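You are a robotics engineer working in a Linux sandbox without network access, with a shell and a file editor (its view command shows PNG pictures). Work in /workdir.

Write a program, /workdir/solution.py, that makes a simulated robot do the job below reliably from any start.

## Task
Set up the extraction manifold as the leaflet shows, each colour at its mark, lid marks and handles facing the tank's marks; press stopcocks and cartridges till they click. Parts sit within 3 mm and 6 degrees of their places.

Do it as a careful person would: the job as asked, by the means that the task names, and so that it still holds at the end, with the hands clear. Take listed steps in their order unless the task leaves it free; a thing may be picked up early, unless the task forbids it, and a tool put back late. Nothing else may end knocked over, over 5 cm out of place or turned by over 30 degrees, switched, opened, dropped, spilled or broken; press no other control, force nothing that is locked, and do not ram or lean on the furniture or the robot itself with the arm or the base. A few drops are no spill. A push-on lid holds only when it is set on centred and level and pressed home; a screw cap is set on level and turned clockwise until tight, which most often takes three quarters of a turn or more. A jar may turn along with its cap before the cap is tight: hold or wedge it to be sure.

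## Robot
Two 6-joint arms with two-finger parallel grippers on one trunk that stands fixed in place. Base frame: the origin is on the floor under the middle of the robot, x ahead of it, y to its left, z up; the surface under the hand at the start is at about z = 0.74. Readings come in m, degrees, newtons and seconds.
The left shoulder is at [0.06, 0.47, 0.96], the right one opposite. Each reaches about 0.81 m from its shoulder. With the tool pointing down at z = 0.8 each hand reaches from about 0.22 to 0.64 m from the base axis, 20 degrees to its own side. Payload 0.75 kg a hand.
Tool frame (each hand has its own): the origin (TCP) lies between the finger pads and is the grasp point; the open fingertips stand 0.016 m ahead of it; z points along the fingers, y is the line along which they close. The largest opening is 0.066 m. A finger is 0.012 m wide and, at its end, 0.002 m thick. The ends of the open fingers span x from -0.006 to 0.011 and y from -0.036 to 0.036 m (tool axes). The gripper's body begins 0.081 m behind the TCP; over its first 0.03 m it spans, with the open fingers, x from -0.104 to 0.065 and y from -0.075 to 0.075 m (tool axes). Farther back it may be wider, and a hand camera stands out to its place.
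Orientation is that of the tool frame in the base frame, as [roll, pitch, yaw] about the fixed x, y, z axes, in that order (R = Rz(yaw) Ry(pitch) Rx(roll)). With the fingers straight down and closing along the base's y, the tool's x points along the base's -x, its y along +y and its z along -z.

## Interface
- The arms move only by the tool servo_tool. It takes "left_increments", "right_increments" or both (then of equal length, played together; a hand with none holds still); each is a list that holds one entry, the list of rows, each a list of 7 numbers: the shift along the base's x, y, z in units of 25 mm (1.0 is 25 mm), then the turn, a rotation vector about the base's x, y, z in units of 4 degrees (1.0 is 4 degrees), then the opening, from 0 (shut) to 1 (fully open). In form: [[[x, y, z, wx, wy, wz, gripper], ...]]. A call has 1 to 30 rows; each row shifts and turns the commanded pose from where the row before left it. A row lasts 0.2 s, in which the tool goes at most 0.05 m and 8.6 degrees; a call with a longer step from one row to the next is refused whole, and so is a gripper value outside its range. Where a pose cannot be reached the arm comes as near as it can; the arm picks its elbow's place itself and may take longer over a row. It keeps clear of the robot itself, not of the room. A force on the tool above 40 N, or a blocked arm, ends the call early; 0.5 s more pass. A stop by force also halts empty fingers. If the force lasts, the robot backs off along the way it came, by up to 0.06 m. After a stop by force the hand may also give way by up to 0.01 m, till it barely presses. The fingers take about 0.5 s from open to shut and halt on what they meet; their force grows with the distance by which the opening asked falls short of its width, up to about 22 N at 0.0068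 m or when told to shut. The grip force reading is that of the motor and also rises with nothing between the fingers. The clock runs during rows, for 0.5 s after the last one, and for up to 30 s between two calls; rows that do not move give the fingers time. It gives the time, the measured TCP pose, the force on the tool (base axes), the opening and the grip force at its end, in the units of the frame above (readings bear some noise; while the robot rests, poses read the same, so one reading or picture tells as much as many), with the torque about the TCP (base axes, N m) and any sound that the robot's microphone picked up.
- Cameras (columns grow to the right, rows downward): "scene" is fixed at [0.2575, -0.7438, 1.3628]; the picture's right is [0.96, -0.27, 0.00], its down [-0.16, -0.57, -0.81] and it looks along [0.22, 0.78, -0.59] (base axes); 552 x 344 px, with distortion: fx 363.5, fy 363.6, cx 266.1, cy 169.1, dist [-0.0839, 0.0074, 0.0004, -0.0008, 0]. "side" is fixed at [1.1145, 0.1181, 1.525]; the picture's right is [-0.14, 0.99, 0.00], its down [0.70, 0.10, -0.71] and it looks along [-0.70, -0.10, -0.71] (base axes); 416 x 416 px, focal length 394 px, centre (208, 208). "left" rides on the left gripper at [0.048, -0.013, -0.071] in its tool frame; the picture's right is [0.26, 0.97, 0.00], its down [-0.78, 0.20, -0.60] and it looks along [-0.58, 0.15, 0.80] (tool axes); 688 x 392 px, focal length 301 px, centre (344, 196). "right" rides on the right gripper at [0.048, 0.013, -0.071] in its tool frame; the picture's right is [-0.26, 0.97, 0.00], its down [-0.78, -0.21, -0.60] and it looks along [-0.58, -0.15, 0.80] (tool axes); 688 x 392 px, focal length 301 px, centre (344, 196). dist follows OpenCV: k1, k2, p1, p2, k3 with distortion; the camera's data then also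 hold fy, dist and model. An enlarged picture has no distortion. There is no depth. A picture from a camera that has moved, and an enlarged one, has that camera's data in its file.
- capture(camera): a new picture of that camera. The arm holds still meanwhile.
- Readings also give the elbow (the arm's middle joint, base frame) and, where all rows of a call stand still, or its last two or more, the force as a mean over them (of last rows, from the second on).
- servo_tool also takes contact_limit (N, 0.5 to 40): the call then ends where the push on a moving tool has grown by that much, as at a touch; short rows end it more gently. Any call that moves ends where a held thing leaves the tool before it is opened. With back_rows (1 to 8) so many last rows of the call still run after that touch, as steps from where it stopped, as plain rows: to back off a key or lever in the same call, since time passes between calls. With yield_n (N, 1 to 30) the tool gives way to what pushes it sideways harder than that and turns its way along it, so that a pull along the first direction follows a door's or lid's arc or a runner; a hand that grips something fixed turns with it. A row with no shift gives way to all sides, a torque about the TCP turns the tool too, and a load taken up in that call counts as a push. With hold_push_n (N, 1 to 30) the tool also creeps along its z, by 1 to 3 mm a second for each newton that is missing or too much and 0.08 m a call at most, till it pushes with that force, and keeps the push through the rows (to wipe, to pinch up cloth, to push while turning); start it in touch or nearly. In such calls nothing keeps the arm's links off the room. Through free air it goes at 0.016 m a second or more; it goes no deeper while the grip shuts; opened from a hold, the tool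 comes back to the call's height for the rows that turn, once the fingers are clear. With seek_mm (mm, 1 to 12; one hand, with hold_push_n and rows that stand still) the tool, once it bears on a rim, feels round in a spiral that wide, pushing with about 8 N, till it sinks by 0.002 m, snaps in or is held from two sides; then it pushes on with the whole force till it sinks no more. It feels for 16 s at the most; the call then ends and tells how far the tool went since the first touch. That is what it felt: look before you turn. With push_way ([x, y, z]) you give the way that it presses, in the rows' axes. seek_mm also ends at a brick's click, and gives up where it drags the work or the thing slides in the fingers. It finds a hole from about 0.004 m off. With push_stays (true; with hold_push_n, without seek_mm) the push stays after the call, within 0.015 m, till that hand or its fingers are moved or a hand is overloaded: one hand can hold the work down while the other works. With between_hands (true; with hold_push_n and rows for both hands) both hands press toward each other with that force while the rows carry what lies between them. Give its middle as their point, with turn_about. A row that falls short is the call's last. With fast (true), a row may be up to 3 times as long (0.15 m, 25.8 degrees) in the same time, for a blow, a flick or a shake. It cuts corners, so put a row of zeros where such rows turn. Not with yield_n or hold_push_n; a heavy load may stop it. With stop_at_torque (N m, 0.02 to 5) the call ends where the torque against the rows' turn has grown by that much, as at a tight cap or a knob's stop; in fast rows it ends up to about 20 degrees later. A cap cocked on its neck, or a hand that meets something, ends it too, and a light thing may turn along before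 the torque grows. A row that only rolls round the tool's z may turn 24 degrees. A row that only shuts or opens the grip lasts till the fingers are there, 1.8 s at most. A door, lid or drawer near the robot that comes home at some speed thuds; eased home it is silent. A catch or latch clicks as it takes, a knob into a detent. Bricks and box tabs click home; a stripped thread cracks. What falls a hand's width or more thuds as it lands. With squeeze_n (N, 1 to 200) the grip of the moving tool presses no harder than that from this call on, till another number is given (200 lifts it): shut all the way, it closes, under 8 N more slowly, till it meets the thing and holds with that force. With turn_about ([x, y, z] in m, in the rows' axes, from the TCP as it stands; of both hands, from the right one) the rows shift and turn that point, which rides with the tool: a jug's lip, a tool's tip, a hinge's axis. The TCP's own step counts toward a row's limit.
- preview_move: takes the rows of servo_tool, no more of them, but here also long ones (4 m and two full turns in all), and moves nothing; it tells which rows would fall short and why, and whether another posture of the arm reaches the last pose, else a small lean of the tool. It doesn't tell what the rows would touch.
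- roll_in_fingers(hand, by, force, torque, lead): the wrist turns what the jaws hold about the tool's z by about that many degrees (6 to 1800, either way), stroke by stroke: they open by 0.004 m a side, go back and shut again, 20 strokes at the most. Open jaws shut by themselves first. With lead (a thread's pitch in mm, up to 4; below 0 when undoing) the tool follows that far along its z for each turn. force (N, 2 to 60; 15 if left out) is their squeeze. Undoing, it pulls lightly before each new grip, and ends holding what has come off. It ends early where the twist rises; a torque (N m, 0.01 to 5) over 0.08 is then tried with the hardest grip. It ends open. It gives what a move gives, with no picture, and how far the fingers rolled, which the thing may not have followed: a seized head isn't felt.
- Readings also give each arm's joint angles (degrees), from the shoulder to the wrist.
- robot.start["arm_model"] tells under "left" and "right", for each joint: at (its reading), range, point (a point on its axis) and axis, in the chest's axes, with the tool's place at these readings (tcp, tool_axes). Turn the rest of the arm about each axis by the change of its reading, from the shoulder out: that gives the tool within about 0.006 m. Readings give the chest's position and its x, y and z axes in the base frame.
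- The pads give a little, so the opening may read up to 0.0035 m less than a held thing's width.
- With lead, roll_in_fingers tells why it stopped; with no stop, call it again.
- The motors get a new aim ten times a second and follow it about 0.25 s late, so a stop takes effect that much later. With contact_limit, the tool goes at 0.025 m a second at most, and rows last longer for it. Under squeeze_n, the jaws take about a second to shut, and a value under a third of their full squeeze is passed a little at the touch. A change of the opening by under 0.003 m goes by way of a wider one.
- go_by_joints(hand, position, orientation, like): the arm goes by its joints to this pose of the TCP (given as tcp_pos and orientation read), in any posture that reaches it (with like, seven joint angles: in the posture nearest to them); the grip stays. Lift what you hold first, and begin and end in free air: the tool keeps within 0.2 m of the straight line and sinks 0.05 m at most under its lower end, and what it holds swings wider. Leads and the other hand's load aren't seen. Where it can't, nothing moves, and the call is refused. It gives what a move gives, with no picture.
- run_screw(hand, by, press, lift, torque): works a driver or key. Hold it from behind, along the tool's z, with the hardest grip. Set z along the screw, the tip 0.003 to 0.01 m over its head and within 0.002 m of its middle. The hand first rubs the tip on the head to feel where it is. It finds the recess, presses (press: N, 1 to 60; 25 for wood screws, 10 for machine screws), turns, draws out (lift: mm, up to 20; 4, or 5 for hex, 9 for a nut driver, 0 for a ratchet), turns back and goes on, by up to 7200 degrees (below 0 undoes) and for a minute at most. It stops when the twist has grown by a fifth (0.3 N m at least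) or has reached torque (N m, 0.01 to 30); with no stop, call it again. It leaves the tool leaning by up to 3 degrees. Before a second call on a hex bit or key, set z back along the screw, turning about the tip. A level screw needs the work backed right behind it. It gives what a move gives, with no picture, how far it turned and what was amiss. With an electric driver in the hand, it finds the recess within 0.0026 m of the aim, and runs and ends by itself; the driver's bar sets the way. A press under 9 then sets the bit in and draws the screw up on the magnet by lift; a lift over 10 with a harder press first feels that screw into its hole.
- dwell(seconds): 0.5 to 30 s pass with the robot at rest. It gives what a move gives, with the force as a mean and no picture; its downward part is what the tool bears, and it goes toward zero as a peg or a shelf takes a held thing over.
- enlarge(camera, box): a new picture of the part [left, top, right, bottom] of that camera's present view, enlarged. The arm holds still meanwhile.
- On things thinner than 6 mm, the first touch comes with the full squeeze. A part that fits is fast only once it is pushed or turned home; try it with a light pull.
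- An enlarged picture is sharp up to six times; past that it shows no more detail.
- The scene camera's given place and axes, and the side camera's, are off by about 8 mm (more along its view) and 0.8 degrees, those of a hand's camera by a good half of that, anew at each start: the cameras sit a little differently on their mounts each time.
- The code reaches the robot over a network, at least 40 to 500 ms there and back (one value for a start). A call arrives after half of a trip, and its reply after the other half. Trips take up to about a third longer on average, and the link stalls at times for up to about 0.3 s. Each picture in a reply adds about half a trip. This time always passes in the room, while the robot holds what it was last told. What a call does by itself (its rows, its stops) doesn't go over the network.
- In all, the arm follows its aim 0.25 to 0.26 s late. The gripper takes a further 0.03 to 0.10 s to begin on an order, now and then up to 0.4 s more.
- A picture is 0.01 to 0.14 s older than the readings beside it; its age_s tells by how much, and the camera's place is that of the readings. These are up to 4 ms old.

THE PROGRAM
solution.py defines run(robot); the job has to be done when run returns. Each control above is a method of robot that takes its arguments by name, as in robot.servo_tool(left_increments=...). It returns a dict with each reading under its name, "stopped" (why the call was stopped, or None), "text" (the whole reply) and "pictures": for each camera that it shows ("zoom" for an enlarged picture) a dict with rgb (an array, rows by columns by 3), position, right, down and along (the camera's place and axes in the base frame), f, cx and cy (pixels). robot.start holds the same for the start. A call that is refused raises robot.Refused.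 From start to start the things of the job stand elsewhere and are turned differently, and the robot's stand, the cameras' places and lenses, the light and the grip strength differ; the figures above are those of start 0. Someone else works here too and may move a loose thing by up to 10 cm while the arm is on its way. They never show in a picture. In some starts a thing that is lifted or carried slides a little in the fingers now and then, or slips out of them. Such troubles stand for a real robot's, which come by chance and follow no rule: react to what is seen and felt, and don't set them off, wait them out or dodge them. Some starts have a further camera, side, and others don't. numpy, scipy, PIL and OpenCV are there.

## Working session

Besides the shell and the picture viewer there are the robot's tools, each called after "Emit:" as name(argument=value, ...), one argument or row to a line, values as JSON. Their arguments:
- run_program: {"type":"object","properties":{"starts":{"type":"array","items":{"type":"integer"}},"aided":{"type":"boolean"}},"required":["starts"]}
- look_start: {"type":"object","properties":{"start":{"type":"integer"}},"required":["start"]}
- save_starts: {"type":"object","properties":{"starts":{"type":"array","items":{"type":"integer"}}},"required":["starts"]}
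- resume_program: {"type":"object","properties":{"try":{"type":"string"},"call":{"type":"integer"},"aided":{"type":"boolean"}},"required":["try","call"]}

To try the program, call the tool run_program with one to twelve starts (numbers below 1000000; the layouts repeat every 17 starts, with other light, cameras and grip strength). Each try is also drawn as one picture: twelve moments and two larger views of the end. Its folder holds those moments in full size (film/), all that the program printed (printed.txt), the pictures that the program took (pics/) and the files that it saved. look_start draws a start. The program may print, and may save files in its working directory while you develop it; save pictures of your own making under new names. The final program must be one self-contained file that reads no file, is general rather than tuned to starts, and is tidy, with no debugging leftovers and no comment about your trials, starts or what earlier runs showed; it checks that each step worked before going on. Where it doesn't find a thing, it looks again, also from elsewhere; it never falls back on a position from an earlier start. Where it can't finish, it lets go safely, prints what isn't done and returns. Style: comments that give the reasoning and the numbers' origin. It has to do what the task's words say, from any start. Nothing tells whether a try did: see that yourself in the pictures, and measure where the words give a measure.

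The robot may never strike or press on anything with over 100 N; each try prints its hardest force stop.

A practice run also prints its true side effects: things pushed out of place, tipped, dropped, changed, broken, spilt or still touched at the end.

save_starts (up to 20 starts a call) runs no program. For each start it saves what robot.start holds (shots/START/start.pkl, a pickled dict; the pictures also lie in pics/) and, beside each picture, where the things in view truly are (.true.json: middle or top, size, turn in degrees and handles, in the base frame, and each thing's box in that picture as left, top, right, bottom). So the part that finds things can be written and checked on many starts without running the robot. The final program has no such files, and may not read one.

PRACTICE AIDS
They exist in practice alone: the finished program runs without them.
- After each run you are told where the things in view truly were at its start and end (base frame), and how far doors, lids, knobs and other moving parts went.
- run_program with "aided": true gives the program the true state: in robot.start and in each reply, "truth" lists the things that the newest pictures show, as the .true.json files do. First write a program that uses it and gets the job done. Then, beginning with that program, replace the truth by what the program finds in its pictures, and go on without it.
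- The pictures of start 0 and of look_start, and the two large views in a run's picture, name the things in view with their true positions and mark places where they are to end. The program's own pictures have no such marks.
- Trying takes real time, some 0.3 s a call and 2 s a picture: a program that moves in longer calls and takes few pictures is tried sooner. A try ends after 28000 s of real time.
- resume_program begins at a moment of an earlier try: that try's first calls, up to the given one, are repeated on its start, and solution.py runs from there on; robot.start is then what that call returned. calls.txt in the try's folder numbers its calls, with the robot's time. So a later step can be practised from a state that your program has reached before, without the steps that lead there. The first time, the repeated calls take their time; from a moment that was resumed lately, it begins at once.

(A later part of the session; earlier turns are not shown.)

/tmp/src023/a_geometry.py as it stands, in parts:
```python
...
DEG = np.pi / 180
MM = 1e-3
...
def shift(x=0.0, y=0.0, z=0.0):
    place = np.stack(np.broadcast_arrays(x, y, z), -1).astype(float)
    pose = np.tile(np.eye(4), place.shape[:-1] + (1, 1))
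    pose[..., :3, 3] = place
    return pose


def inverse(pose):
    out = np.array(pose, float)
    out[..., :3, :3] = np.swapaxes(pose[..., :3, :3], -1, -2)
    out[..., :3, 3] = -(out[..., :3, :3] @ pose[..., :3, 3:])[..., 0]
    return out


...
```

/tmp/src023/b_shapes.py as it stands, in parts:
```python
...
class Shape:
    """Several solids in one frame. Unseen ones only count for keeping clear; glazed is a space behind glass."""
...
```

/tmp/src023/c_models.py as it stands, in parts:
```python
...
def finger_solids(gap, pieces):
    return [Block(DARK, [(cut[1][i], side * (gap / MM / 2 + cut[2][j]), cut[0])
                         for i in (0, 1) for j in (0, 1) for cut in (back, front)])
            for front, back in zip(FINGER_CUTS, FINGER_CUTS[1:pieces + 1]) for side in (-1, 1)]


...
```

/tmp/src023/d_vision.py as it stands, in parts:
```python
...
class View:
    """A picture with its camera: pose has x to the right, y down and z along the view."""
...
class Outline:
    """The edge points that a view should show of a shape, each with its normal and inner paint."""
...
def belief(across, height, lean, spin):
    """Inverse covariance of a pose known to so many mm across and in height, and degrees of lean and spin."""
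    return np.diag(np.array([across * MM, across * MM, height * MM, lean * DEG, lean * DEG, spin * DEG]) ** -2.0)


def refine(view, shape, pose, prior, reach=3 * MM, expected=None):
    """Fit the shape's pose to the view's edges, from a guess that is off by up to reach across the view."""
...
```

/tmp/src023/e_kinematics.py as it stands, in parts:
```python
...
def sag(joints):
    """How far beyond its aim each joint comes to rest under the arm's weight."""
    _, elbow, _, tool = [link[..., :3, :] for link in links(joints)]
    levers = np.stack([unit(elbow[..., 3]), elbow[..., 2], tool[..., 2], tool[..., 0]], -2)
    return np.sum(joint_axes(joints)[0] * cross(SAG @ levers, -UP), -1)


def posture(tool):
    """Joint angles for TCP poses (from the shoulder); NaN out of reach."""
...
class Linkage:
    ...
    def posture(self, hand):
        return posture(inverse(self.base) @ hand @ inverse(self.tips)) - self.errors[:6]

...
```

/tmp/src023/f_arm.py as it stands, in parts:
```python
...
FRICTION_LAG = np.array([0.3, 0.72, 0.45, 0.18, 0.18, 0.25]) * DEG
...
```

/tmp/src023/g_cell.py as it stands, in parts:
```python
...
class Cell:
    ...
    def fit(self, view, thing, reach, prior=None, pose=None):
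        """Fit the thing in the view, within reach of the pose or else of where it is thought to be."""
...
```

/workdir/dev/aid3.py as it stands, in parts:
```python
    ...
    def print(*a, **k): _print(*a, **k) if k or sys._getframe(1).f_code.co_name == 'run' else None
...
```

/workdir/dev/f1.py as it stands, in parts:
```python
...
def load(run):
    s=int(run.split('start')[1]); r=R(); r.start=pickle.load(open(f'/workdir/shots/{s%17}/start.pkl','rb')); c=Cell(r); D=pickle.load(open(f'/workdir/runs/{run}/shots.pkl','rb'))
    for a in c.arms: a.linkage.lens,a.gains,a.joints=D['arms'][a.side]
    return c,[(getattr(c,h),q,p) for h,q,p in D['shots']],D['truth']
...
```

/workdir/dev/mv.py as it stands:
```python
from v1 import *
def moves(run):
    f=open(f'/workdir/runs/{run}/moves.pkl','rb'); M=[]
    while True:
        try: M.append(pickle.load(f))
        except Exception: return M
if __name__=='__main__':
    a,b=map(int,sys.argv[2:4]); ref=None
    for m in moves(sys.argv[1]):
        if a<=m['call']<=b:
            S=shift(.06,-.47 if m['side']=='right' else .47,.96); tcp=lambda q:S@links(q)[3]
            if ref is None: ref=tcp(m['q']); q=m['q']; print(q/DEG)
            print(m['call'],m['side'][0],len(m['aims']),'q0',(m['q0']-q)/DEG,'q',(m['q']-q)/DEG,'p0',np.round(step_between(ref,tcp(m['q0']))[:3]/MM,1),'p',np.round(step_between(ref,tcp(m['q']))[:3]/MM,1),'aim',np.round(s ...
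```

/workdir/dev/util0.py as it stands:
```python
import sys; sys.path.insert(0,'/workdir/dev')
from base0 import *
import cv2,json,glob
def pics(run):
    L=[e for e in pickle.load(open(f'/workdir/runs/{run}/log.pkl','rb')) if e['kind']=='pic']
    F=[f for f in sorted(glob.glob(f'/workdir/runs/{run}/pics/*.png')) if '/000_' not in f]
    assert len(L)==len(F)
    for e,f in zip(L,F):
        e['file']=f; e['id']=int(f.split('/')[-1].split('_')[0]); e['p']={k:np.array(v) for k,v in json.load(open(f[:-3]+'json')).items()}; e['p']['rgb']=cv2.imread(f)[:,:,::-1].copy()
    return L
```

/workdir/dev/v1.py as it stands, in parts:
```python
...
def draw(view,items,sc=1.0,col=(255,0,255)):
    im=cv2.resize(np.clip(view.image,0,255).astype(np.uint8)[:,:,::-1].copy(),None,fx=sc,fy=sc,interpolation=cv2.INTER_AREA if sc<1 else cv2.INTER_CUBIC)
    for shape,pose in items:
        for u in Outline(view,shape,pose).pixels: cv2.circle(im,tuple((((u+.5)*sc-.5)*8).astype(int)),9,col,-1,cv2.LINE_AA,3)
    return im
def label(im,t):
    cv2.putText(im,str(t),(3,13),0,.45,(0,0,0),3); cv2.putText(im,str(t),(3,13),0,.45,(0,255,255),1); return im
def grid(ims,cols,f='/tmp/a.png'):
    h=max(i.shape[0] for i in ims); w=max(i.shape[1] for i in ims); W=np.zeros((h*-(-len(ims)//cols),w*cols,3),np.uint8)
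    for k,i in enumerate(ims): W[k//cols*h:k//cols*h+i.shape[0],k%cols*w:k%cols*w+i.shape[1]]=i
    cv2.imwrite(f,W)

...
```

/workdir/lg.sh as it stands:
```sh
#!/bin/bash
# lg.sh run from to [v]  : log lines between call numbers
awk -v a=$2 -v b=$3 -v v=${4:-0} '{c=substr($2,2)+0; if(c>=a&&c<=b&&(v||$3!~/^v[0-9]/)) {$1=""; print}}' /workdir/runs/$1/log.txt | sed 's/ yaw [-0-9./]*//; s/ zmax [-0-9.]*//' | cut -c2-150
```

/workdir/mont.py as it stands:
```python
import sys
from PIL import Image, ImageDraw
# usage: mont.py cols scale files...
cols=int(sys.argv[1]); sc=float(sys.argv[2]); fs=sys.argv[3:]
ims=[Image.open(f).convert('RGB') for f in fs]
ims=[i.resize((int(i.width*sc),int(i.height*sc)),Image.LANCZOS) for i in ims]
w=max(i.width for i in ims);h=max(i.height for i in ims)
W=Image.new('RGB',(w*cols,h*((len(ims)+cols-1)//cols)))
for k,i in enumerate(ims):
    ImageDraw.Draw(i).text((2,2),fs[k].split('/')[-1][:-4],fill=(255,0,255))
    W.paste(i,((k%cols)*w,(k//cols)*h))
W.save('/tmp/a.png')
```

View /tmp/a.png

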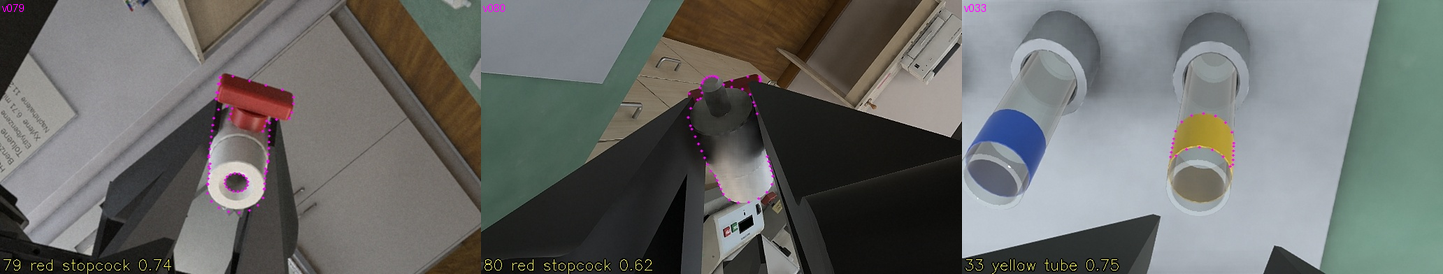

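```bash
cd /workdir/dev; export OPENBLAS_NUM_THREADS=1; cat > m2.py <<'EOF'
from mv import *
out=[]
for d in sorted(glob.glob('/workdir/runs/02[23]_start*')):
    M=moves(d.split('/')[-1]); s=int(d.split('start')[1])
    for side in ('left','right'):
        S=inverse(shift(.06,-.47 if side=='right' else .47,.96))
        for m in M:
            if m['side']!=side: continue
            A=posture(S@np.r_[m['a0'][None],m['aims']]); fol=len(A)>4 and np.allclose(A[-2],A[-3]) and not np.allclose(A[-1],A[-2])
            lead=A[-2]-A[-1] if fol else np.full(6,np.nan)
            out.append(dict(run=d[-12:],s=s,side=side,call=m['call'],q0=m['q0'],q=m['q'],a0=A[0],a=A[-1],lead=lead,load=m['load'],n=len(A)-1,A=A))
pickle.dump(out,open('/tmp/m2.pkl','wb'))
EOF
python3 m2.py; cat > m3.py <<'EOF'
from v1 import *
O=pickle.load(open('/tmp/m2.pkl','rb')); R=[]
for p,m in zip(O,O[1:]):
    if (p['run'],p['side'])!=(m['run'],m['side']) or np.isnan(p['lead']+m['lead']).any() or np.abs(m['q']-p['q']).max()>3*DEG: continue
    sp,sm=[np.round(x['lead']/FRICTION_LAG) for x in (p,m)]
    for j in range(6):
        if sp[j]*sm[j]==-1: R.append((m['s'],m['side']=='right',j,((m['q']-p['q'])-(m['a']-m['a0']))[j]/2*sm[j]/DEG,sag(m['q'])[j]/DEG,m['load'] in('rack','lid'),p['n'],abs(m['q']-m['q0'])[j]/DEG))
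R=np.array(R)
for j in range(6):
    r=R[R[:,2]==j]; g=np.abs(r[:,4]); e=np.percentile(g,[0,10,30,50,70,90,100])
    print(j,len(r),'median',np.median(r[:,3]).round(2),'mad',(1.48*np.median(np.abs(r[:,3]-np.median(r[:,3])))).round(2),[f"{b:.2f}:{np.median(r[(g>=a)&(g<=b),3]):.2f}" for a,b in zip(e,e[1:])],'prev long',np.median(r[r[:,6]>4,3]).round(2),'short',np.median(r[r[:,6]<=4,3]).round(2))
for s in np.unique(R[:,0]):
    print(int(s),*[np.array([np.median(R[(R[:,0]==s)&(R[:,1]==k)&(R[:,2]==j),3]) for j in range(6)]) for k in (0,1)])
EOF
python3 m3.py 2>/dev/null
```

```text
0 928 median 0.03 mad 0.06 ['0.00:0.03', '0.00:0.03', '0.00:0.03', '0.00:0.03', '0.00:0.03', '0.00:0.03'] prev long 0.03 short 0.03
1 1115 median -0.01 mad 0.13 ['0.83:0.23', '1.14:0.09', '1.37:-0.01', '1.46:-0.07', '1.53:-0.08', '1.68:-0.07'] prev long -0.01 short -0.01
2 1437 median 0.07 mad 0.14 ['0.45:0.09', '0.54:0.06', '0.58:0.05', '0.60:0.05', '0.62:0.10', '0.65:0.07'] prev long 0.06 short 0.07
3 912 median 0.08 mad 0.12 ['0.03:0.11', '0.11:0.11', '0.22:0.07', '0.34:0.08', '0.58:0.06', '0.87:0.05'] prev long 0.07 short 0.08
4 1269 median 0.06 mad 0.14 ['0.01:0.03', '0.02:0.05', '0.04:0.05', '0.07:0.08', '0.11:0.08', '0.21:0.06'] prev long 0.05 short 0.06
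5 730 median 0.07 mad 0.13 ['0.00:0.07', '0.01:0.07', '0.01:0.06', '0.02:0.07', '0.15:0.07', '0.27:0.07'] prev long 0.06 short 0.09
0 [0.06 0.02 0.03 0.1  0.11 0.05] [ nan 0.01 0.06 0.15 0.13 0.12]
1 [0.02 0.07 0.11 0.08 0.09 0.06] [-0.02 -0.01  0.04 -0.02 -0.    0.02]
2 [-0.01 -0.06  0.08  0.04  0.06  0.04] [ 0.   -0.07  0.05  0.09  0.01  0.05]
3 [-0.   -0.02 -0.03  0.08  0.07  0.1 ] [ 0.03 -0.07  0.1   0.05  0.04  0.18]
4 [0.08 0.07 0.1  0.12 0.06 0.04] [ 0.09  0.03  0.07  0.03  0.03 -0.04]
5 [ 0.01 -0.07  0.09  0.1   0.02  0.  ] [ 0.01 -0.03  0.11  0.06  0.03 -0.05]
6 [ 0.07 -0.04  0.15  0.08  0.1   0.05] [0.04 0.06 0.08 0.19  nan 0.23]
7 [-0.01  0.01  0.07  0.09  0.06  0.13] [0.06 0.07 0.09 0.07 0.12 0.05]
8 [0.02 0.02 0.11 0.07 0.04 0.09] [-0.02 -0.04  0.03  0.05  0.05  0.05]
9 [0.1  0.01 0.1  0.04 0.06 0.08] [0.05 0.03 0.07 0.1  0.08 0.1 ]
10 [0.   0.06 0.07 0.07 0.15 0.01] [nan nan nan nan nan nan]
11 [-0.01 -0.07  0.05  0.1   0.06  0.1 ] [0.05 0.03 0.01 0.03 0.1  0.07]
12 [-0.    0.02  0.07  0.07  0.1   0.1 ] [-0.    0.01  0.02  0.1   0.04  0.07]
13 [0.03 0.01 0.05 0.08 0.06 0.04] [nan nan nan nan nan nan]
14 [ 0.01 -0.02  0.05  0.08  0.06  0.06] [ 0.02 -0.02  0.01  0.06 -0.    0.03]
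15 [0.08 0.01 0.1  0.07 0.09 0.12] [ 0.03 -0.03  0.04  0.1   0.07  0.08]
16 [0.06 0.03 0.02 0.05 0.07 0.06] [-0.06  0.03  0.15  0.23  0.04  0.17]
```

```bash
cd /workdir/dev; export OPENBLAS_NUM_THREADS=1; grep -h "grip left 0.0\|grip right 0.0" ../runs/023_start7/log.txt | awk '{printf "%s%s:%s ",$2,substr($4,1,1),$6}' | cut -c1-700; echo; python3 mv.py 023_start7 343 353 | cut -c1-200; cat > f4.py <<'EOF'
from p1 import *
from PIL import Image
ims=[]
for run in sys.argv[1:]:
    D=pickle.load(open(f'/workdir/runs/{run}/shots.pkl','rb')); Z=sorted(glob.glob(f'/workdir/runs/{run}/pics/0[0-4]?_zoom.png'))[:2]
    for side,f in zip(('left','right'),Z):
        p=json.load(open(f[:-3]+'json')); p=p.get('camera',p) if isinstance(p.get('camera'),dict) else p; p['rgb']=np.array(Image.open(f).convert('RGB'))
        v=View(p,D['arms'][side][0]); gap=[float(l.split()[5]) for l in open(f'/workdir/runs/{run}/log.txt') if f'grip {side} 30' in l][0]
        S=Shape(finger_solids(gap*MM,1)); fit=refine(v,S,np.eye(4),belief(5,8,.3,.3),1*MM); im=draw(v,[],1)
        for u in Outline(v,S,np.eye(4)).pixels: cv2.circle(im,tuple((u*8).astype(int)),10,(255,0,255),-1,cv2.LINE_AA,3)
        ims.append(label(im,f'{run} {side} {gap} {fit.merit:.2f}'))
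grid(ims,2)
EOF
rm -f /tmp/a.png; python3 f4.py 023_start7
```

```text
c92l:11.0 c165l:13.6 c199l:0.0 c210l:14.2 c213l:0.0 c228l:13.6 c254l:13.9 c281l:13.6 c307l:59.2 c339r:11.6 c351l:0.0 c354r:11.6 c367r:11.6 c383l:0.0 c386r:11.6 c402r:11.6 c413l:0.0 c416r:11.6 c424l:0.0 c427r:11.6 c435l:0.0 c438r:11.6 c454r:11.9 c473l:0.0 c476r:11.6 c484l:0.0 c487r:11.6 c494l:0.0 c497r:11.6 c515r:11.3 c525l:0.0 c528r:11.3 c535l:0.0 c538r:11.3 c548l:0.0 c551r:11.3 c571r:11.6 c586l:0.0 c589r:11.6 c598l:0.0 c601r:11.6 c612l:0.0 c615r:11.6 c633r:11.6 c647l:0.0 c650r:11.6 c657l:0.0 c660r:11.6 c671l:0.0 c674r:11.6 c695l:2.6 c706l:2.9 c716l:2.6 c727l:2.9 c741l:2.6 c756l:2.9 c769r:11.6 c778l:0.0 c781r:11.6 c789l:0.0 c792r:11.6 c802l:0.0 c805r:11.6 c823r:11.6 c833l:0.0 c836r:11.6 c845

[-25.92  48.18  47.76 -74.82  89.39  57.64]
343 l 18 q0 [  5.89 -73.45  56.88  74.7    0.83 -37.61] q [0. 0. 0. 0. 0. 0.] p0 [-176.7  329.1   83.8] p [0. 0. 0.] aim [-3.4  0.1 18.7]
345 l 7 q0 [-0.   -0.06  0.17 -0.09 -0.07  0.  ] q [ -2.98   6.2  -13.44   3.53   3.83  -7.81] p0 [-0.1 -0.1 -0. ] p [-11.4 -22.8  -3.5] aim [-12.1 -22.8  15.2]
346 l 4 q0 [ -2.98   6.2  -13.44   3.53   3.83  -7.81] q [ -2.95   5.96 -12.54   3.6    3.29  -7.39] p0 [-11.4 -22.8  -3.5] p [-10.6 -22.9  -5.9] aim [-12.1 -22.8  15.2]
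347 l 6 q0 [ -2.95   5.96 -12.54   3.6    3.29  -7.39] q [-4.59  5.01 -9.87  3.54  1.19 -5.87] p0 [-10.6 -22.9  -5.9] p [-20.7 -36.2 -10.1] aim [-21.3 -37.1   9.7]
348 l 4 q0 [-4.59  5.01 -9.87  3.54  1.19 -5.87] q [ -4.57   5.51 -11.19   3.67   1.26  -6.89] p0 [-20.7 -36.2 -10.1] p [-18.9 -36.9  -8.6] aim [-21.3 -37.1   9.7]
349 l 4 q0 [ -4.57   5.51 -11.19   3.67   1.26  -6.89] q [ -4.57   6.2  -11.23   3.59   1.37  -6.53] p0 [-18.9 -36.9  -8.6] p [-18.6 -37.2 -15.1] aim [-21.3 -37.1   9.7]
350 l 4 q0 [ -4.57   6.2  -11.23   3.59   1.37  -6.53] q [ -4.6    5.71 -10.59   3.63   1.22  -6.53] p0 [-18.6 -37.2 -15.1] p [-19.5 -37.  -13.6] aim [-21.3 -37.1   9.7]
351 l 3 q0 [ -4.6    5.71 -10.59   3.63   1.22  -6.53] q [ -4.6    5.7  -10.59   3.63   1.14  -6.57] p0 [-19.5 -37.  -13.6] p [-19.2 -37.1 -13.5] aim [-21.3 -37.1   8.6]
352 l 3 q0 [ -4.6    5.7  -10.59   3.63   1.14  -6.57] q [ -4.6    5.71 -10.61   3.52   1.05  -6.32] p0 [-19.2 -37.1 -13.5] p [-19.  -37.4 -13.1] aim [-21.3 -37.1   8.6]
353 l 8 q0 [ -4.6    5.71 -10.61   3.52   1.05  -6.32] q [ -0.28   7.22 -16.76   3.02   6.5   -9.15] p0 [-19.  -37.4 -13.1] p [ 4.4 -0.7  4.5] aim [ 2.4 -1.8 21.8]
```

View /tmp/a.png

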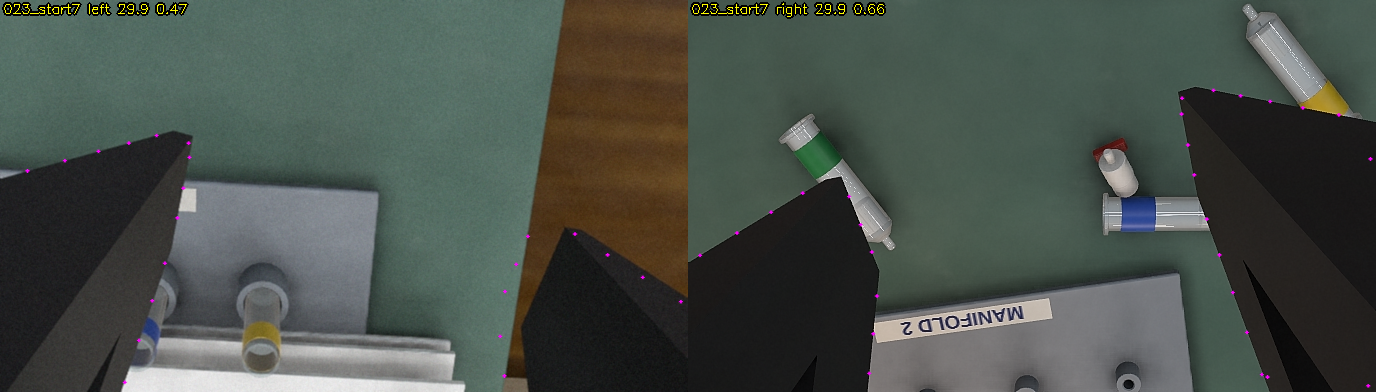

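```bash
cd /workdir; ./lg.sh 023_start7 685 720 1 | grep -v settle | head -24; echo; ./lg.sh 023_start6 330 440 | grep -v "settle\|ENTERED" | head -44; echo; ./lg.sh 023_start13 283 345 | grep -v settle | head -24
```

```text
c685 grip right 34.8 34.8 [-0.2 0.4 0.2]
c685 RESULT green stopcock False truly [368.7 75.1 -118.4] tilt 124 cpu 25
c685 INSTALL blue stopcock
c685 PLAN blue stopcock 3.2L(-1,z12 l145)(-1,z23 l30^) [364.8 14.2 1008.7]
c689 v141 l blue stopcock m0.80 n58 [-0.9 1.4 1.6 0.6 -0.3 0.5] err [-2.8 3.6 1.7] tilt 124.5/124
c695 grip left 0.0 2.6 [0.7 -0.3 0.4]
c695 TROUBLE the fingers missed the blue stopcock
c696 grip left 12.6 12.8 [-1.5 -0. -1.4]
c699 grip right 34.8 34.8 [0.4 0.1 -0.2]
c699 PLAN blue stopcock 3.5L(-1,z12 l145)(-1,z23 l30^) [364.8 14.2 1008.7]
c702 v142 l blue stopcock m0.85 n58 [1.1 -0.6 0.2 -0.1 0. -0.4] err [-2.8 3.9 1.9] tilt 124.5/124
c706 grip left 0.0 2.9 [-0.4 -0.9 1.5]
c706 TROUBLE the fingers missed the blue stopcock
c707 grip left 12.9 12.8 [1.8 0.1 0.2]
c710 grip right 34.8 34.8 [0.1 0.1 -0.3]
c710 PLAN blue stopcock 3.2L(-1,z12 l145)(-1,z23 l30^) [364.8 14.2 1008.7]
c713 v143 l blue stopcock m0.84 n60 [0.7 2.2 0.3 0.2 0.1 0.6] err [-3. 3.3 2.1] tilt 124.7/124
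c716 grip left 0.0 2.6 [0.5 -0.2 0.2]
c716 TROUBLE the fingers missed the blue stopcock
c717 grip left 12.6 12.8 [0.7 -0.4 0.1]
c720 grip right 34.8 34.8 [0. 0.1 -0.2]
c720 PLAN blue stopcock 3.1L(-1,z12 l145)(-1,z23 l30^) [364.8 14.2 1008.7]

c330 MEASURE False off [-0.1 0.4 0.2] ang [0. -0. -0.1] truly [-0.6 0.4 0. ] tilt 180
c330 RESULT blue tube True truly [-0.6 0.4 0. ] tilt 180 cpu 14
c330 INSTALL lid
c330 PLAN lid 0.5L(1,z26 l10)
c339 grip left 0.0 59.4 [1.3 -0.8 0.8]
c341 PLAN lid -0.1L(1,z26 l10)
c343 vantage 120
c346 MEASURE True off [-4.4 0.4 46.3] ang [0.5 -0.2 -0.7] truly [-2.5 -0.4 47.6] tilt 1
c350 MEASURE True off [0.7 -0.1 21.8] ang [0.1 -0.1 -0.2] truly [2.3 0.7 22.6] tilt 1
c353 MEASURE True off [-0.2 -0.7 17.5] ang [-0.1 0.2 -0. ] truly [1.6 -0.5 18.6] tilt 1
c356 TROUBLE the left hand is blocked
c357 grip right 66.0 66.0 [-0. -0.1 0.1]
c358 grip left 0.0 59.4 [-0.1 -0.1 0.2]
c360 PLAN lid -0.0L(1,z26 l10)
c363 vantage 120
c366 MEASURE True off [-0.8 -1.4 45.9] ang [-0.5 -0.5 0.1] truly [0.6 -0.7 46.6] tilt 0
c374 MEASURE True off [2.1 -2.1 27.1] ang [-0.4 -0.4 -0.1] truly [3.8 -1. 27.6] tilt 0
c382 MEASURE True off [-0.7 -0.6 12.3] ang [0. 0. -0.2] truly [0.4 0.3 13.6] tilt 1
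c384 grip left 66.0 66.0 [0.6 -0.3 -0.4]
c387 MEASURE True off [0.8 0.4 5. ] ang [-1. -3.2 0.1] truly [0.4 0.3 7.6] tilt 3
c387 TROUBLE the lid does not sit right
c388 grip left 66.0 66.0 [0. 0.6 0.3]
c389 grip right 66.0 66.0 [-0.4 0. 0.2]
c389 PLAN lid 0.5L(1,z26 l10)
c399 grip left 0.0 59.2 [-1.9 -1.5 1.2]
c401 PLAN lid 0.2L(-1,z24 l10)
c403 vantage 120
c406 MEASURE True off [0.8 -0.2 52.6] ang [-0.4 -0.1 -0. ] truly [2.3 0.7 53.6] tilt 0
c412 MEASURE True off [0.4 -0.8 21.7] ang [-0.1 -0.2 0. ] truly [1.6 -0.5 22.6] tilt 0
c418 MEASURE True off [-0.3 1.8 9.7] ang [0. 0.1 -0.1] truly [0.4 0.3 12.6] tilt 0
c420 grip left 66.0 66.0 [-0.7 -1.6 -0.5]
c423 MEASURE True off [0.9 0.4 4.9] ang [-1. -3.2 0.2] truly [0.4 0.3 7.6] tilt 3
c423 TROUBLE the lid does not sit right
c424 grip left 66.0 66.0 [0.1 0. 0.5]
c425 grip right 66.0 66.0 [0.2 0.1 0.1]
c425 PLAN lid 0.5L(1,z26 l10)
c435 grip left 0.0 59.4 [-0.1 0.8 0.1]
c437 PLAN lid -0.6L(2,z27 l10)
c439 vantage 120

c283 MEASURE True off [0.3 0.5 0.3] ang [0.2 -0.6 -0.6] truly [-0.3 0.4 0. ] tilt 0
c283 RESULT blue tube True truly [-0.3 0.4 0. ] tilt 0 cpu 5
c283 INSTALL lid
c283 PLAN lid 0.6L(-1,z26 l10)
c295 grip left 0.0 59.3 [-0.8 0.3 -0. ]
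c297 PLAN lid -0.6L(-0,z27 l10)
c300 TEXT [] stopped in row 11 (left hand): the held thing left the tool; the commanded pose is now the measured one
c300 TROUBLE the left arm was stopped: stopped in row 11 (left hand): the held thing left the tool; the commanded pose is now the measured one
c301 grip right 66.0 66.1 [-0.3 0.1 0.5]
c302 grip left 0.0 0.0 [0.8 1.1 0.2]
c302 LOSE lid get_clear
c303 grip left 10.0 9.9 [0.3 -0.4 -1.3]
c336 FOUND lid err [-34. -121.7 9.5] tilt 5.7/180
c336 PLAN lid inf
c336 PLAN slide inf
c336 TROUBLE there is no way to take the lid to its place
c337 grip left 66.0 66.1 [-0.1 -0.2 0.3]
c338 grip right 66.0 66.1 [-0.1 -0. -0.5]
c338 PLAN lid inf
c338 PLAN slide inf
c338 TROUBLE there is no way to take the lid to its place
c339 grip left 66.0 66.1 [0.1 -0.1 0.1]
c340 grip right 66.0 66.1 [-0. 0.5 -0. ]
c340 PLAN lid inf
```

```bash
cd /workdir; ./lg.sh 023_start6 241 325 1 | grep -v "settle\|rack m" | awk '!s[$1 $2 $3]++' | head -44; cd dev; python3 mv.py 023_start13 296 300 | cut -c1-200 | sed 's/q0.*p0/p0/'; cd ..; ls runs/023_start13/film runs/023_start13/pics | grep -A6 "^30[0-9]" | head -12 | tr '\n' ' '; ls runs/023_start13/film
```

```text
c241 v51 l green tube m0.76 n25 [0.1 -0.5 0.8 -0.2 0.5 0. ] err [6.1 -0.5 1.1] tilt 0.4/0
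c241 v52 r green tube m0.44 n29 [-0.9 0.3 1. 1.5 -0.1 0. ] err [4.7 -0.9 1.3] tilt 1.5/0
c241 MEASURE True off [0.4 0.4 0.2] ang [0.5 0.2 -0.5] truly [0.6 -0.4 0. ] tilt 0
c241 RESULT green tube True truly [0.6 -0.4 0. ] tilt 0 cpu 5
c241 INSTALL blue tube
c241 PLAN blue tube 1.3L(-2,z72 l30^)
c245 v53 l blue tube m0.68 n18 [1.3 -1.4 1.1 -1.4 -1.5 0. ] err [7.1 -0.8 1. ] tilt 1.2/0
c245 v53 rests blue tube m0.68 n18 err [7.1 -0.8 1.2] tilt 1.2/0
c249 grip left 0.0 14.4 [0.2 0. 0.1]
c251 v54 l blue tube m0.00 n0 [0. 0. 0. 0. 0. 0.] err [6.9 -1.1 1.2] tilt 1.4/1
c251 PLAN blue tube 0.3L(-2,z72 l30^)
c254 vantage 120
c257 v55 l blue tube m0.00 n0 [0. 0. 0. 0. 0. 0.] err [4.8 1.1 2. ] tilt 0.5/2
c257 v56 r blue tube m0.00 n0 [-16.5 1.9 -15.2 0. 0. 0. ] err [-11.7 3. -13.1] tilt 0.5/2
c257 MEASURE False off [-1.6 1.4 116.2] ang [0. -0.4 0.1] truly [-0.3 -0.6 114. ] tilt 2
c257 TROUBLE the blue tube has slipped in the fingers
c258 grip right 66.0 66.0 [-0.3 0. 0.2]
c259 grip left 0.0 14.2 [0.4 -0.1 0.5]
c260 v57 l blue tube m0.00 n0 [0. 0. 0. 0. 0. 0.] err [4.9 0.1 1.2] tilt 0.5/2
c261 v58 r blue tube m0.00 n0 [-7. 0.2 -13.1 0. 0. 0. ] err [-2.1 0.3 -11.9] tilt 0.5/2
c269 grip left 34.0 34.0 [-0.6 1.5 -0. ]
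c271 v59 l blue tube m0.00 n11 [0. 0. 0. 0. 0. 0.] err [37.9 -1.1 33.5] tilt 30.3/91
c271 LOSE blue tube sight_lying
c272 grip left 34.0 34.0 [0.3 -0.1 0.3]
c273 grip right 66.0 66.0 [0.3 0.1 -1.2]
c296 v60 rests blue tube m0.81 n40 err [8.2 2.1 2.7] tilt 89.0/91
c296 FOUND blue tube err [6.9 0.1 0.7] tilt 89.0/91
c296 PLAN blue tube 2.7L(1,z50 l90)(1,z72 l30) [333.2 22.3 999.4]
c299 v61 l blue tube m0.57 n32 [0.8 2. 1.2 -1.3 -1.8 2.7] err [6.5 0.6 0.3] tilt 91.2/91
c299 v61 rests blue tube m0.79 n30 err [-36.8 32.5 -1.2] tilt 87.5/91
c299 PLAN blue tube 1.3R(-0,z72 l45)
c304 v62 r blue tube m0.77 n27 [-0.1 1.6 2.1 0.4 0.6 0.1] err [-36.8 34.2 0.4] tilt 88.2/91
c309 grip right 0.0 14.0 [-0.2 -0.1 0.2]
c311 v63 r blue tube m0.72 n21 [-0.3 -0. 0.5 0. 0. 0.4] err [-36.8 33.5 1. ] tilt 88.1/90
c311 PLAN blue tube 0.1R(-0,z72 l45)
c314 vantage 120
c317 v64 r blue tube m0.64 n20 [0.1 0.2 -0.3 -0.4 0.1 0. ] err [3.9 -0.6 -53.8] tilt 0.2/178
c317 v65 l blue tube m0.72 n21 [4.3 -4.4 0. -0.8 1.1 0. ] err [8.7 -4.9 -53.5] tilt 1.1/178
c317 MEASURE True off [-1.1 -0.9 115.3] ang [-0.4 0.1 -0.1] truly [0.6 -0.4 169. ] tilt 178
c322 v66 r blue tube m0.64 n20 [0.3 0.3 -0.3 -0.3 -0.1 -0. ] err [4.5 -0.1 -53.8] tilt 0.2/179
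c322 v67 l blue tube m0.73 n22 [1.8 -3.5 -0.4 -0.2 1.2 0. ] err [6.9 -3.9 -53.9] tilt 1.1/179
c322 MEASURE True off [0.3 -1.1 48.9] ang [-0.4 -0. 0.1] truly [0.4 0.6 103. ] tilt 179
c325 ENTERED 46.0 off [-2.5 -1.2 38.8] ang [-0.2 0.2 0.1]
[ -16.38   39.35   70.11    8.29   74.69 -106.02]
296 l 9 p0 [  4.2  -0.3 -65.8] p [0. 0. 0.] aim [ 9.1 -1.6 17.8]
300 l 35 p0 [ 0.  -0.1  0.1] p [ -85.9 -253.8   70.5] aim [-103.7 -307.    75.8]
303_zoom.json 303_zoom.png 304_right.json 304_right.png 309_zoom.json 309_zoom.png 310_zoom.json 310_zoom.png 313_zoom.json 313_zoom.png 314_zoom.json 314_zoom.png 00_0s.png
01_27s.png
02_57s.png
03_85s.png
04_129s.png
05_164s.png
06_223s.png
07_277s.png
08_347s.png
09_430s.png
10_535s.png
11_620s.png
```

```bash
cd /workdir; rm -f /tmp/a.png; python3 mont.py 3 0.7 runs/023_start6/v0{55,56,60,61,62}.jpg runs/023_start13/pics/304_right.png
```

```text
(no output)
```

View /tmp/a.png

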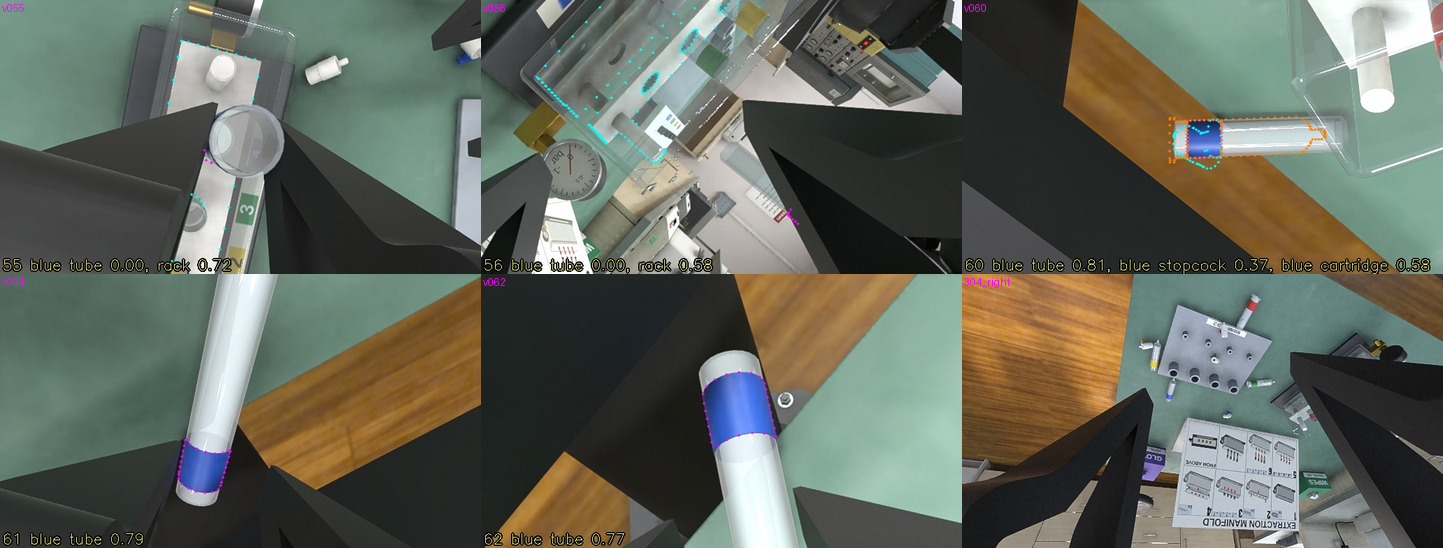

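```bash
cd /workdir; f() { ./lg.sh $1 $2 $3 | grep -v "settle\|ENTERED\|ease\|bear\|grip \(left\|right\) [1-9]\|vantage" | cut -c1-125 | head -$4; echo; }; f 023_start2 480 531 12; f 023_start2 646 720 22; f 023_start15 824 900 10; f 023_start9 508 560 14
```

```text
c480 MEASURE True off [-0. -0.5 -0.1] ang [0. 0.6 0.2] truly [-0.2 0.8 0.5] tilt 0
c480 RESULT lid True truly [-0.2 0.8 0.5] tilt 0 cpu 27
c480 INSTALL red stopcock
c480 PLAN red stopcock 2.2R(2,z12 l105^)(2,z23 l30) [374.5 3.4 1007.6]
c484 RECONSIDERED red stopcock [0. 0. 0. 43.3 -24.2 33.8]
c484 PLAN red stopcock 2.3R(1,z14 l135^)(3,z23 l45^) [450.2 -10.9 1008.2]
c487 RECONSIDERED red stopcock [0. 0. 0. -43.2 21.4 -35.7]
c487 PLAN red stopcock 2.2R(2,z12 l105^)(2,z23 l30) [374.5 3.4 1007.6]
c490 RECONSIDERED red stopcock [0. 0. 0. 43.4 -24. 33.7]
c490 PLAN red stopcock 2.3R(1,z14 l135^)(3,z23 l45^) [450.2 -10.9 1008.2]
c493 RECONSIDERED red stopcock [0. 0. 0. -43.1 21.3 -35.8]
c493 PLAN red stopcock 2.2R(2,z12 l105^)(2,z23 l30) [374.5 3.4 1007.6]

c646 MEASURE True off [0.1 0.1 0.4] ang [0.2 -0.2 2.2] truly [-0.6 -1. 0.6] tilt 0
c646 RESULT green stopcock True truly [-0.6 -1. 0.6] tilt 0 cpu 12
c646 INSTALL blue stopcock
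c646 PLAN blue stopcock inf
c646 PLAN slide 1.9R(-1,z99 l20) [-38. 0. 0. -0.1 0. -18. ] cpu 5
c654 TROUBLE the right hand is blocked
c657 PLAN blue stopcock inf
c657 PLAN slide 1.9R(-1,z99 l20) [-38. 0. 0. -0.1 0. -18. ] cpu 4
c666 grip right 0.0 60.0 [1.3 0.1 0.6]
c676 SLID miss [7.2 -6.6 0.8 -0. 0. 0.2]
c676 PLAN blue stopcock inf
c676 PLAN slide 1.6R(-1,z99 l10) [-38. 0. 0. -0.1 0. -18. ] cpu 4
c685 grip right 0.0 60.0 [-0.4 0.4 -0. ]
c695 SLID miss [6.2 -6.5 1. -0.1 0. -0.4]
c695 PLAN blue stopcock inf
c695 PLAN slide 1.6R(-1,z99 l10) [-38. 0. 0. -0.1 0. -18. ] cpu 3
c706 grip right 0.0 60.0 [0.4 -0.2 0.1]
c716 SLID miss [6. -6.8 0.9 -0.1 0.1 -0.5]
c716 PLAN blue stopcock inf
c716 TROUBLE there is no way to take the blue stopcock to its place
c718 PLAN blue stopcock inf
c718 TROUBLE there is no way to take the blue stopcock to its place

c824 MEASURE True off [-0.2 -0.1 -0.2] ang [0.6 0.1 -3.1] truly [-1. -0.3 0.3] tilt 1
c824 RESULT green cartridge True truly [-1. -0.3 0.3] tilt 1 cpu 15
c824 INSTALL blue cartridge
c824 PLAN blue cartridge 0.5R(-0,z20 l60)
c828 LOSE blue cartridge sight_lying
c828 TROUBLE the blue cartridge is not where it was thought to be

c508 MEASURE True off [0.1 -0. 0.2] ang [-0. -0.3 -0. ] truly [-0.4 0.4 0.6] tilt 0
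c508 RESULT yellow stopcock True truly [-0.4 0.4 0.6] tilt 0 cpu 12
c508 INSTALL green stopcock
c508 PLAN green stopcock 2.4R(-1,z13 l120)(3,z23 l45^) [353. -11.9 1014.5]
c516 grip right 0.0 11.5 [0.3 -0. 0.3]
c518 PLAN green stopcock 2.5R(-1,z14 l121)(3,z23 l45^) [353. -11.9 1014.5]
c528 grip left 0.0 11.0 [-0.1 -0.1 0.3]
c532 RECONSIDERED green stopcock [0. 0. 0. 43.4 135.5 -47.5]
c532 PLAN green stopcock 3.8L(0,z28 l44^)(0,z13 l120) [445.2 -12.5 1002.4]
c535 RECONSIDERED green stopcock [0. 0. 0. 42.8 -140.9 -28.5]
c536 RECONSIDERED green stopcock [0. 0. 0. -45.3 167. 49.7]
c536 PLAN green stopcock 3.9L(-1,z26 l44^)(0,z14 l135^) [454.3 -3.8 1006.4]
c539 RECONSIDERED green stopcock [0. 0. 0. -159.8 82.3 10. ]
c540 RECONSIDERED green stopcock [0. 0. 0. 132.3 -69.6 -11.7]
```

```bash
cd /workdir; ./lg.sh 023_start2 484 487 1| grep "^c... v"; ./lg.sh 023_start9 529 540 1 | grep "^c... v"; ./lg.sh 023_start2 655 720 1 | grep "^c... v";  ./lg.sh 023_start15 825 829 1 | grep "^c... v"; ./lg.sh 023_start15 462 490 | grep -B6 -A1 -i thud;  cd dev; python3 mv.py 023_start2 684 695 | sed 's/q0.*p0/p0/'; grep "SURVEY blue cart" ../runs/023_start15/log.txt
```

```text
c484 v119 r red stopcock m0.77 n71 [0.2 0.4 0.6 -3.8 -0.5 0.6] err [4.9 -0.5 1.6] tilt 126.5/124
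c487 v120 r red stopcock m0.85 n65 [0.4 0. -0.5 3.8 0.6 -0.4] err [4.6 -3.1 0.2] tilt 124.2/124
c532 v119 l green stopcock m0.60 n51 [-2.2 -2.9 1.6 -0.6 3.1 -4.8] err [-3.8 -1. 2.4] tilt 110.0/106
c535 v120 r green stopcock m0.85 n53 [-1.9 2. -0.3 5.5 -1.5 -2.4] err [2.6 -3.4 1. ] tilt 74.2/75
c536 v121 l green stopcock m0.67 n47 [1.9 0.1 -0.9 -0.4 -1.8 1.1] err [4.8 -4.9 6.4] tilt 74.8/75
c539 v122 r green stopcock m0.81 n57 [-1.1 -1.4 0.2 -0.4 1.8 -0.4] err [2.3 -4.6 0.1] tilt 85.4/85
c540 v123 l green stopcock m0.69 n47 [-0.1 -0.9 0. -2.7 -0.8 -4.6] err [1.4 -9. 5.1] tilt 87.5/85
c660 v170 r lid m0.93 n116 [-0. -0.2 -0. -0. -0. -0. ] err [4.4 -4.7 0.2] tilt 0.4/0
c676 v171 r lid m0.86 n132 [-4.2 -1.9 0.3 0. 0.2 1.7] err [4.4 -4. 0.1] tilt 0.2/0
c679 v172 r lid m0.93 n126 [0.4 0.1 1.1 0. 0.1 0. ] err [4.8 -3.9 1.3] tilt 0.2/0
c695 v173 r lid m0.85 n133 [-3.6 -0.8 0.6 -0. 0.2 1.2] err [5.4 -4.9 0.4] tilt 0.2/0
c698 v174 r lid m0.93 n129 [-0.1 -0. -0. 0. 0.1 -0. ] err [5.3 -4.9 0.4] tilt 0.3/0
c716 v175 r lid m0.92 n123 [-0.7 1.1 0.4 -0.1 0.2 0.6] err [4.4 -5.1 0.3] tilt 0.3/0
c828 v214 r blue cartridge m0.02 n78 [-8.4 2.3 -0.1 0.7 -1. 3.3] err [0.9 177.7 743.6] tilt 79.7/88
c462 MEASURE True off [0.6 -0. 0.9] ang [0. -0.2 0.1] truly [-0.1 -0.6 0.5] tilt 0
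c462 RESULT lid True truly [-0.1 -0.6 0.5] tilt 0 cpu 25
c462 INSTALL red stopcock
c462 PLAN red stopcock 1.3R(-2,z24 l60^)
c470 settle right 4 [0.5 -0.1 -1.4 0.1 -0.1 0.2]
c472 TEXT ['heard: thud, thud'] None
c473 settle right 2 [-0.6 0.3 -0.7 -0.1 0.2 0.2]
[ 42.31  49.84  49.99   8.25  71.93 -28.81]
684 r 4 p0 [-0.3  0.4  0.5] p [0. 0. 0.] aim [ 3.   3.7 18.2]
685 r 3 p0 [0. 0. 0.] p [-0.4  0.4  0. ] aim [ 3.   3.7 18.4]
686 r 5 p0 [-0.4  0.4  0. ] p [-0.5  0.3 -0.4] aim [-4.7 10.3 17.2]
687 r 6 p0 [-0.5  0.3 -0.4] p [-0.6  0.4 -0.6] aim [-9.9 14.8 16. ]
688 r 7 p0 [-0.6  0.4 -0.6] p [-0.6  0.4 -0.8] aim [-15.1  19.2  14.9]
689 r 9 p0 [-0.6  0.4 -0.8] p [-0.8  0.8 -0.9] aim [-20.3  23.6  14. ]
690 r 10 p0 [-0.8  0.8 -0.9] p [-1.   0.9 -1. ] aim [-25.5  27.7  13. ]
691 r 11 p0 [-1.   0.9 -1. ] p [-2.   0.9 -1. ] aim [-30.6  31.7  12.1]
692 r 4 p0 [-2.   0.9 -1. ] p [-1.5  0.9 -1.1] aim [ 1.2  4.4 18.1]
693 r 3 p0 [-1.5  0.9 -1.1] p [-0.8  1.5 -1.1] aim [ 1.2  4.4 18.1]
694 r 8 p0 [-0.8  1.5 -1.1] p [-0.7  1.1 42.6] aim [ 0.9  4.2 63. ]
170s c73 SURVEY blue cartridge err [-0. 2.1 -0.1] tilt 80.9/80 yaw 135.9/136.0
```

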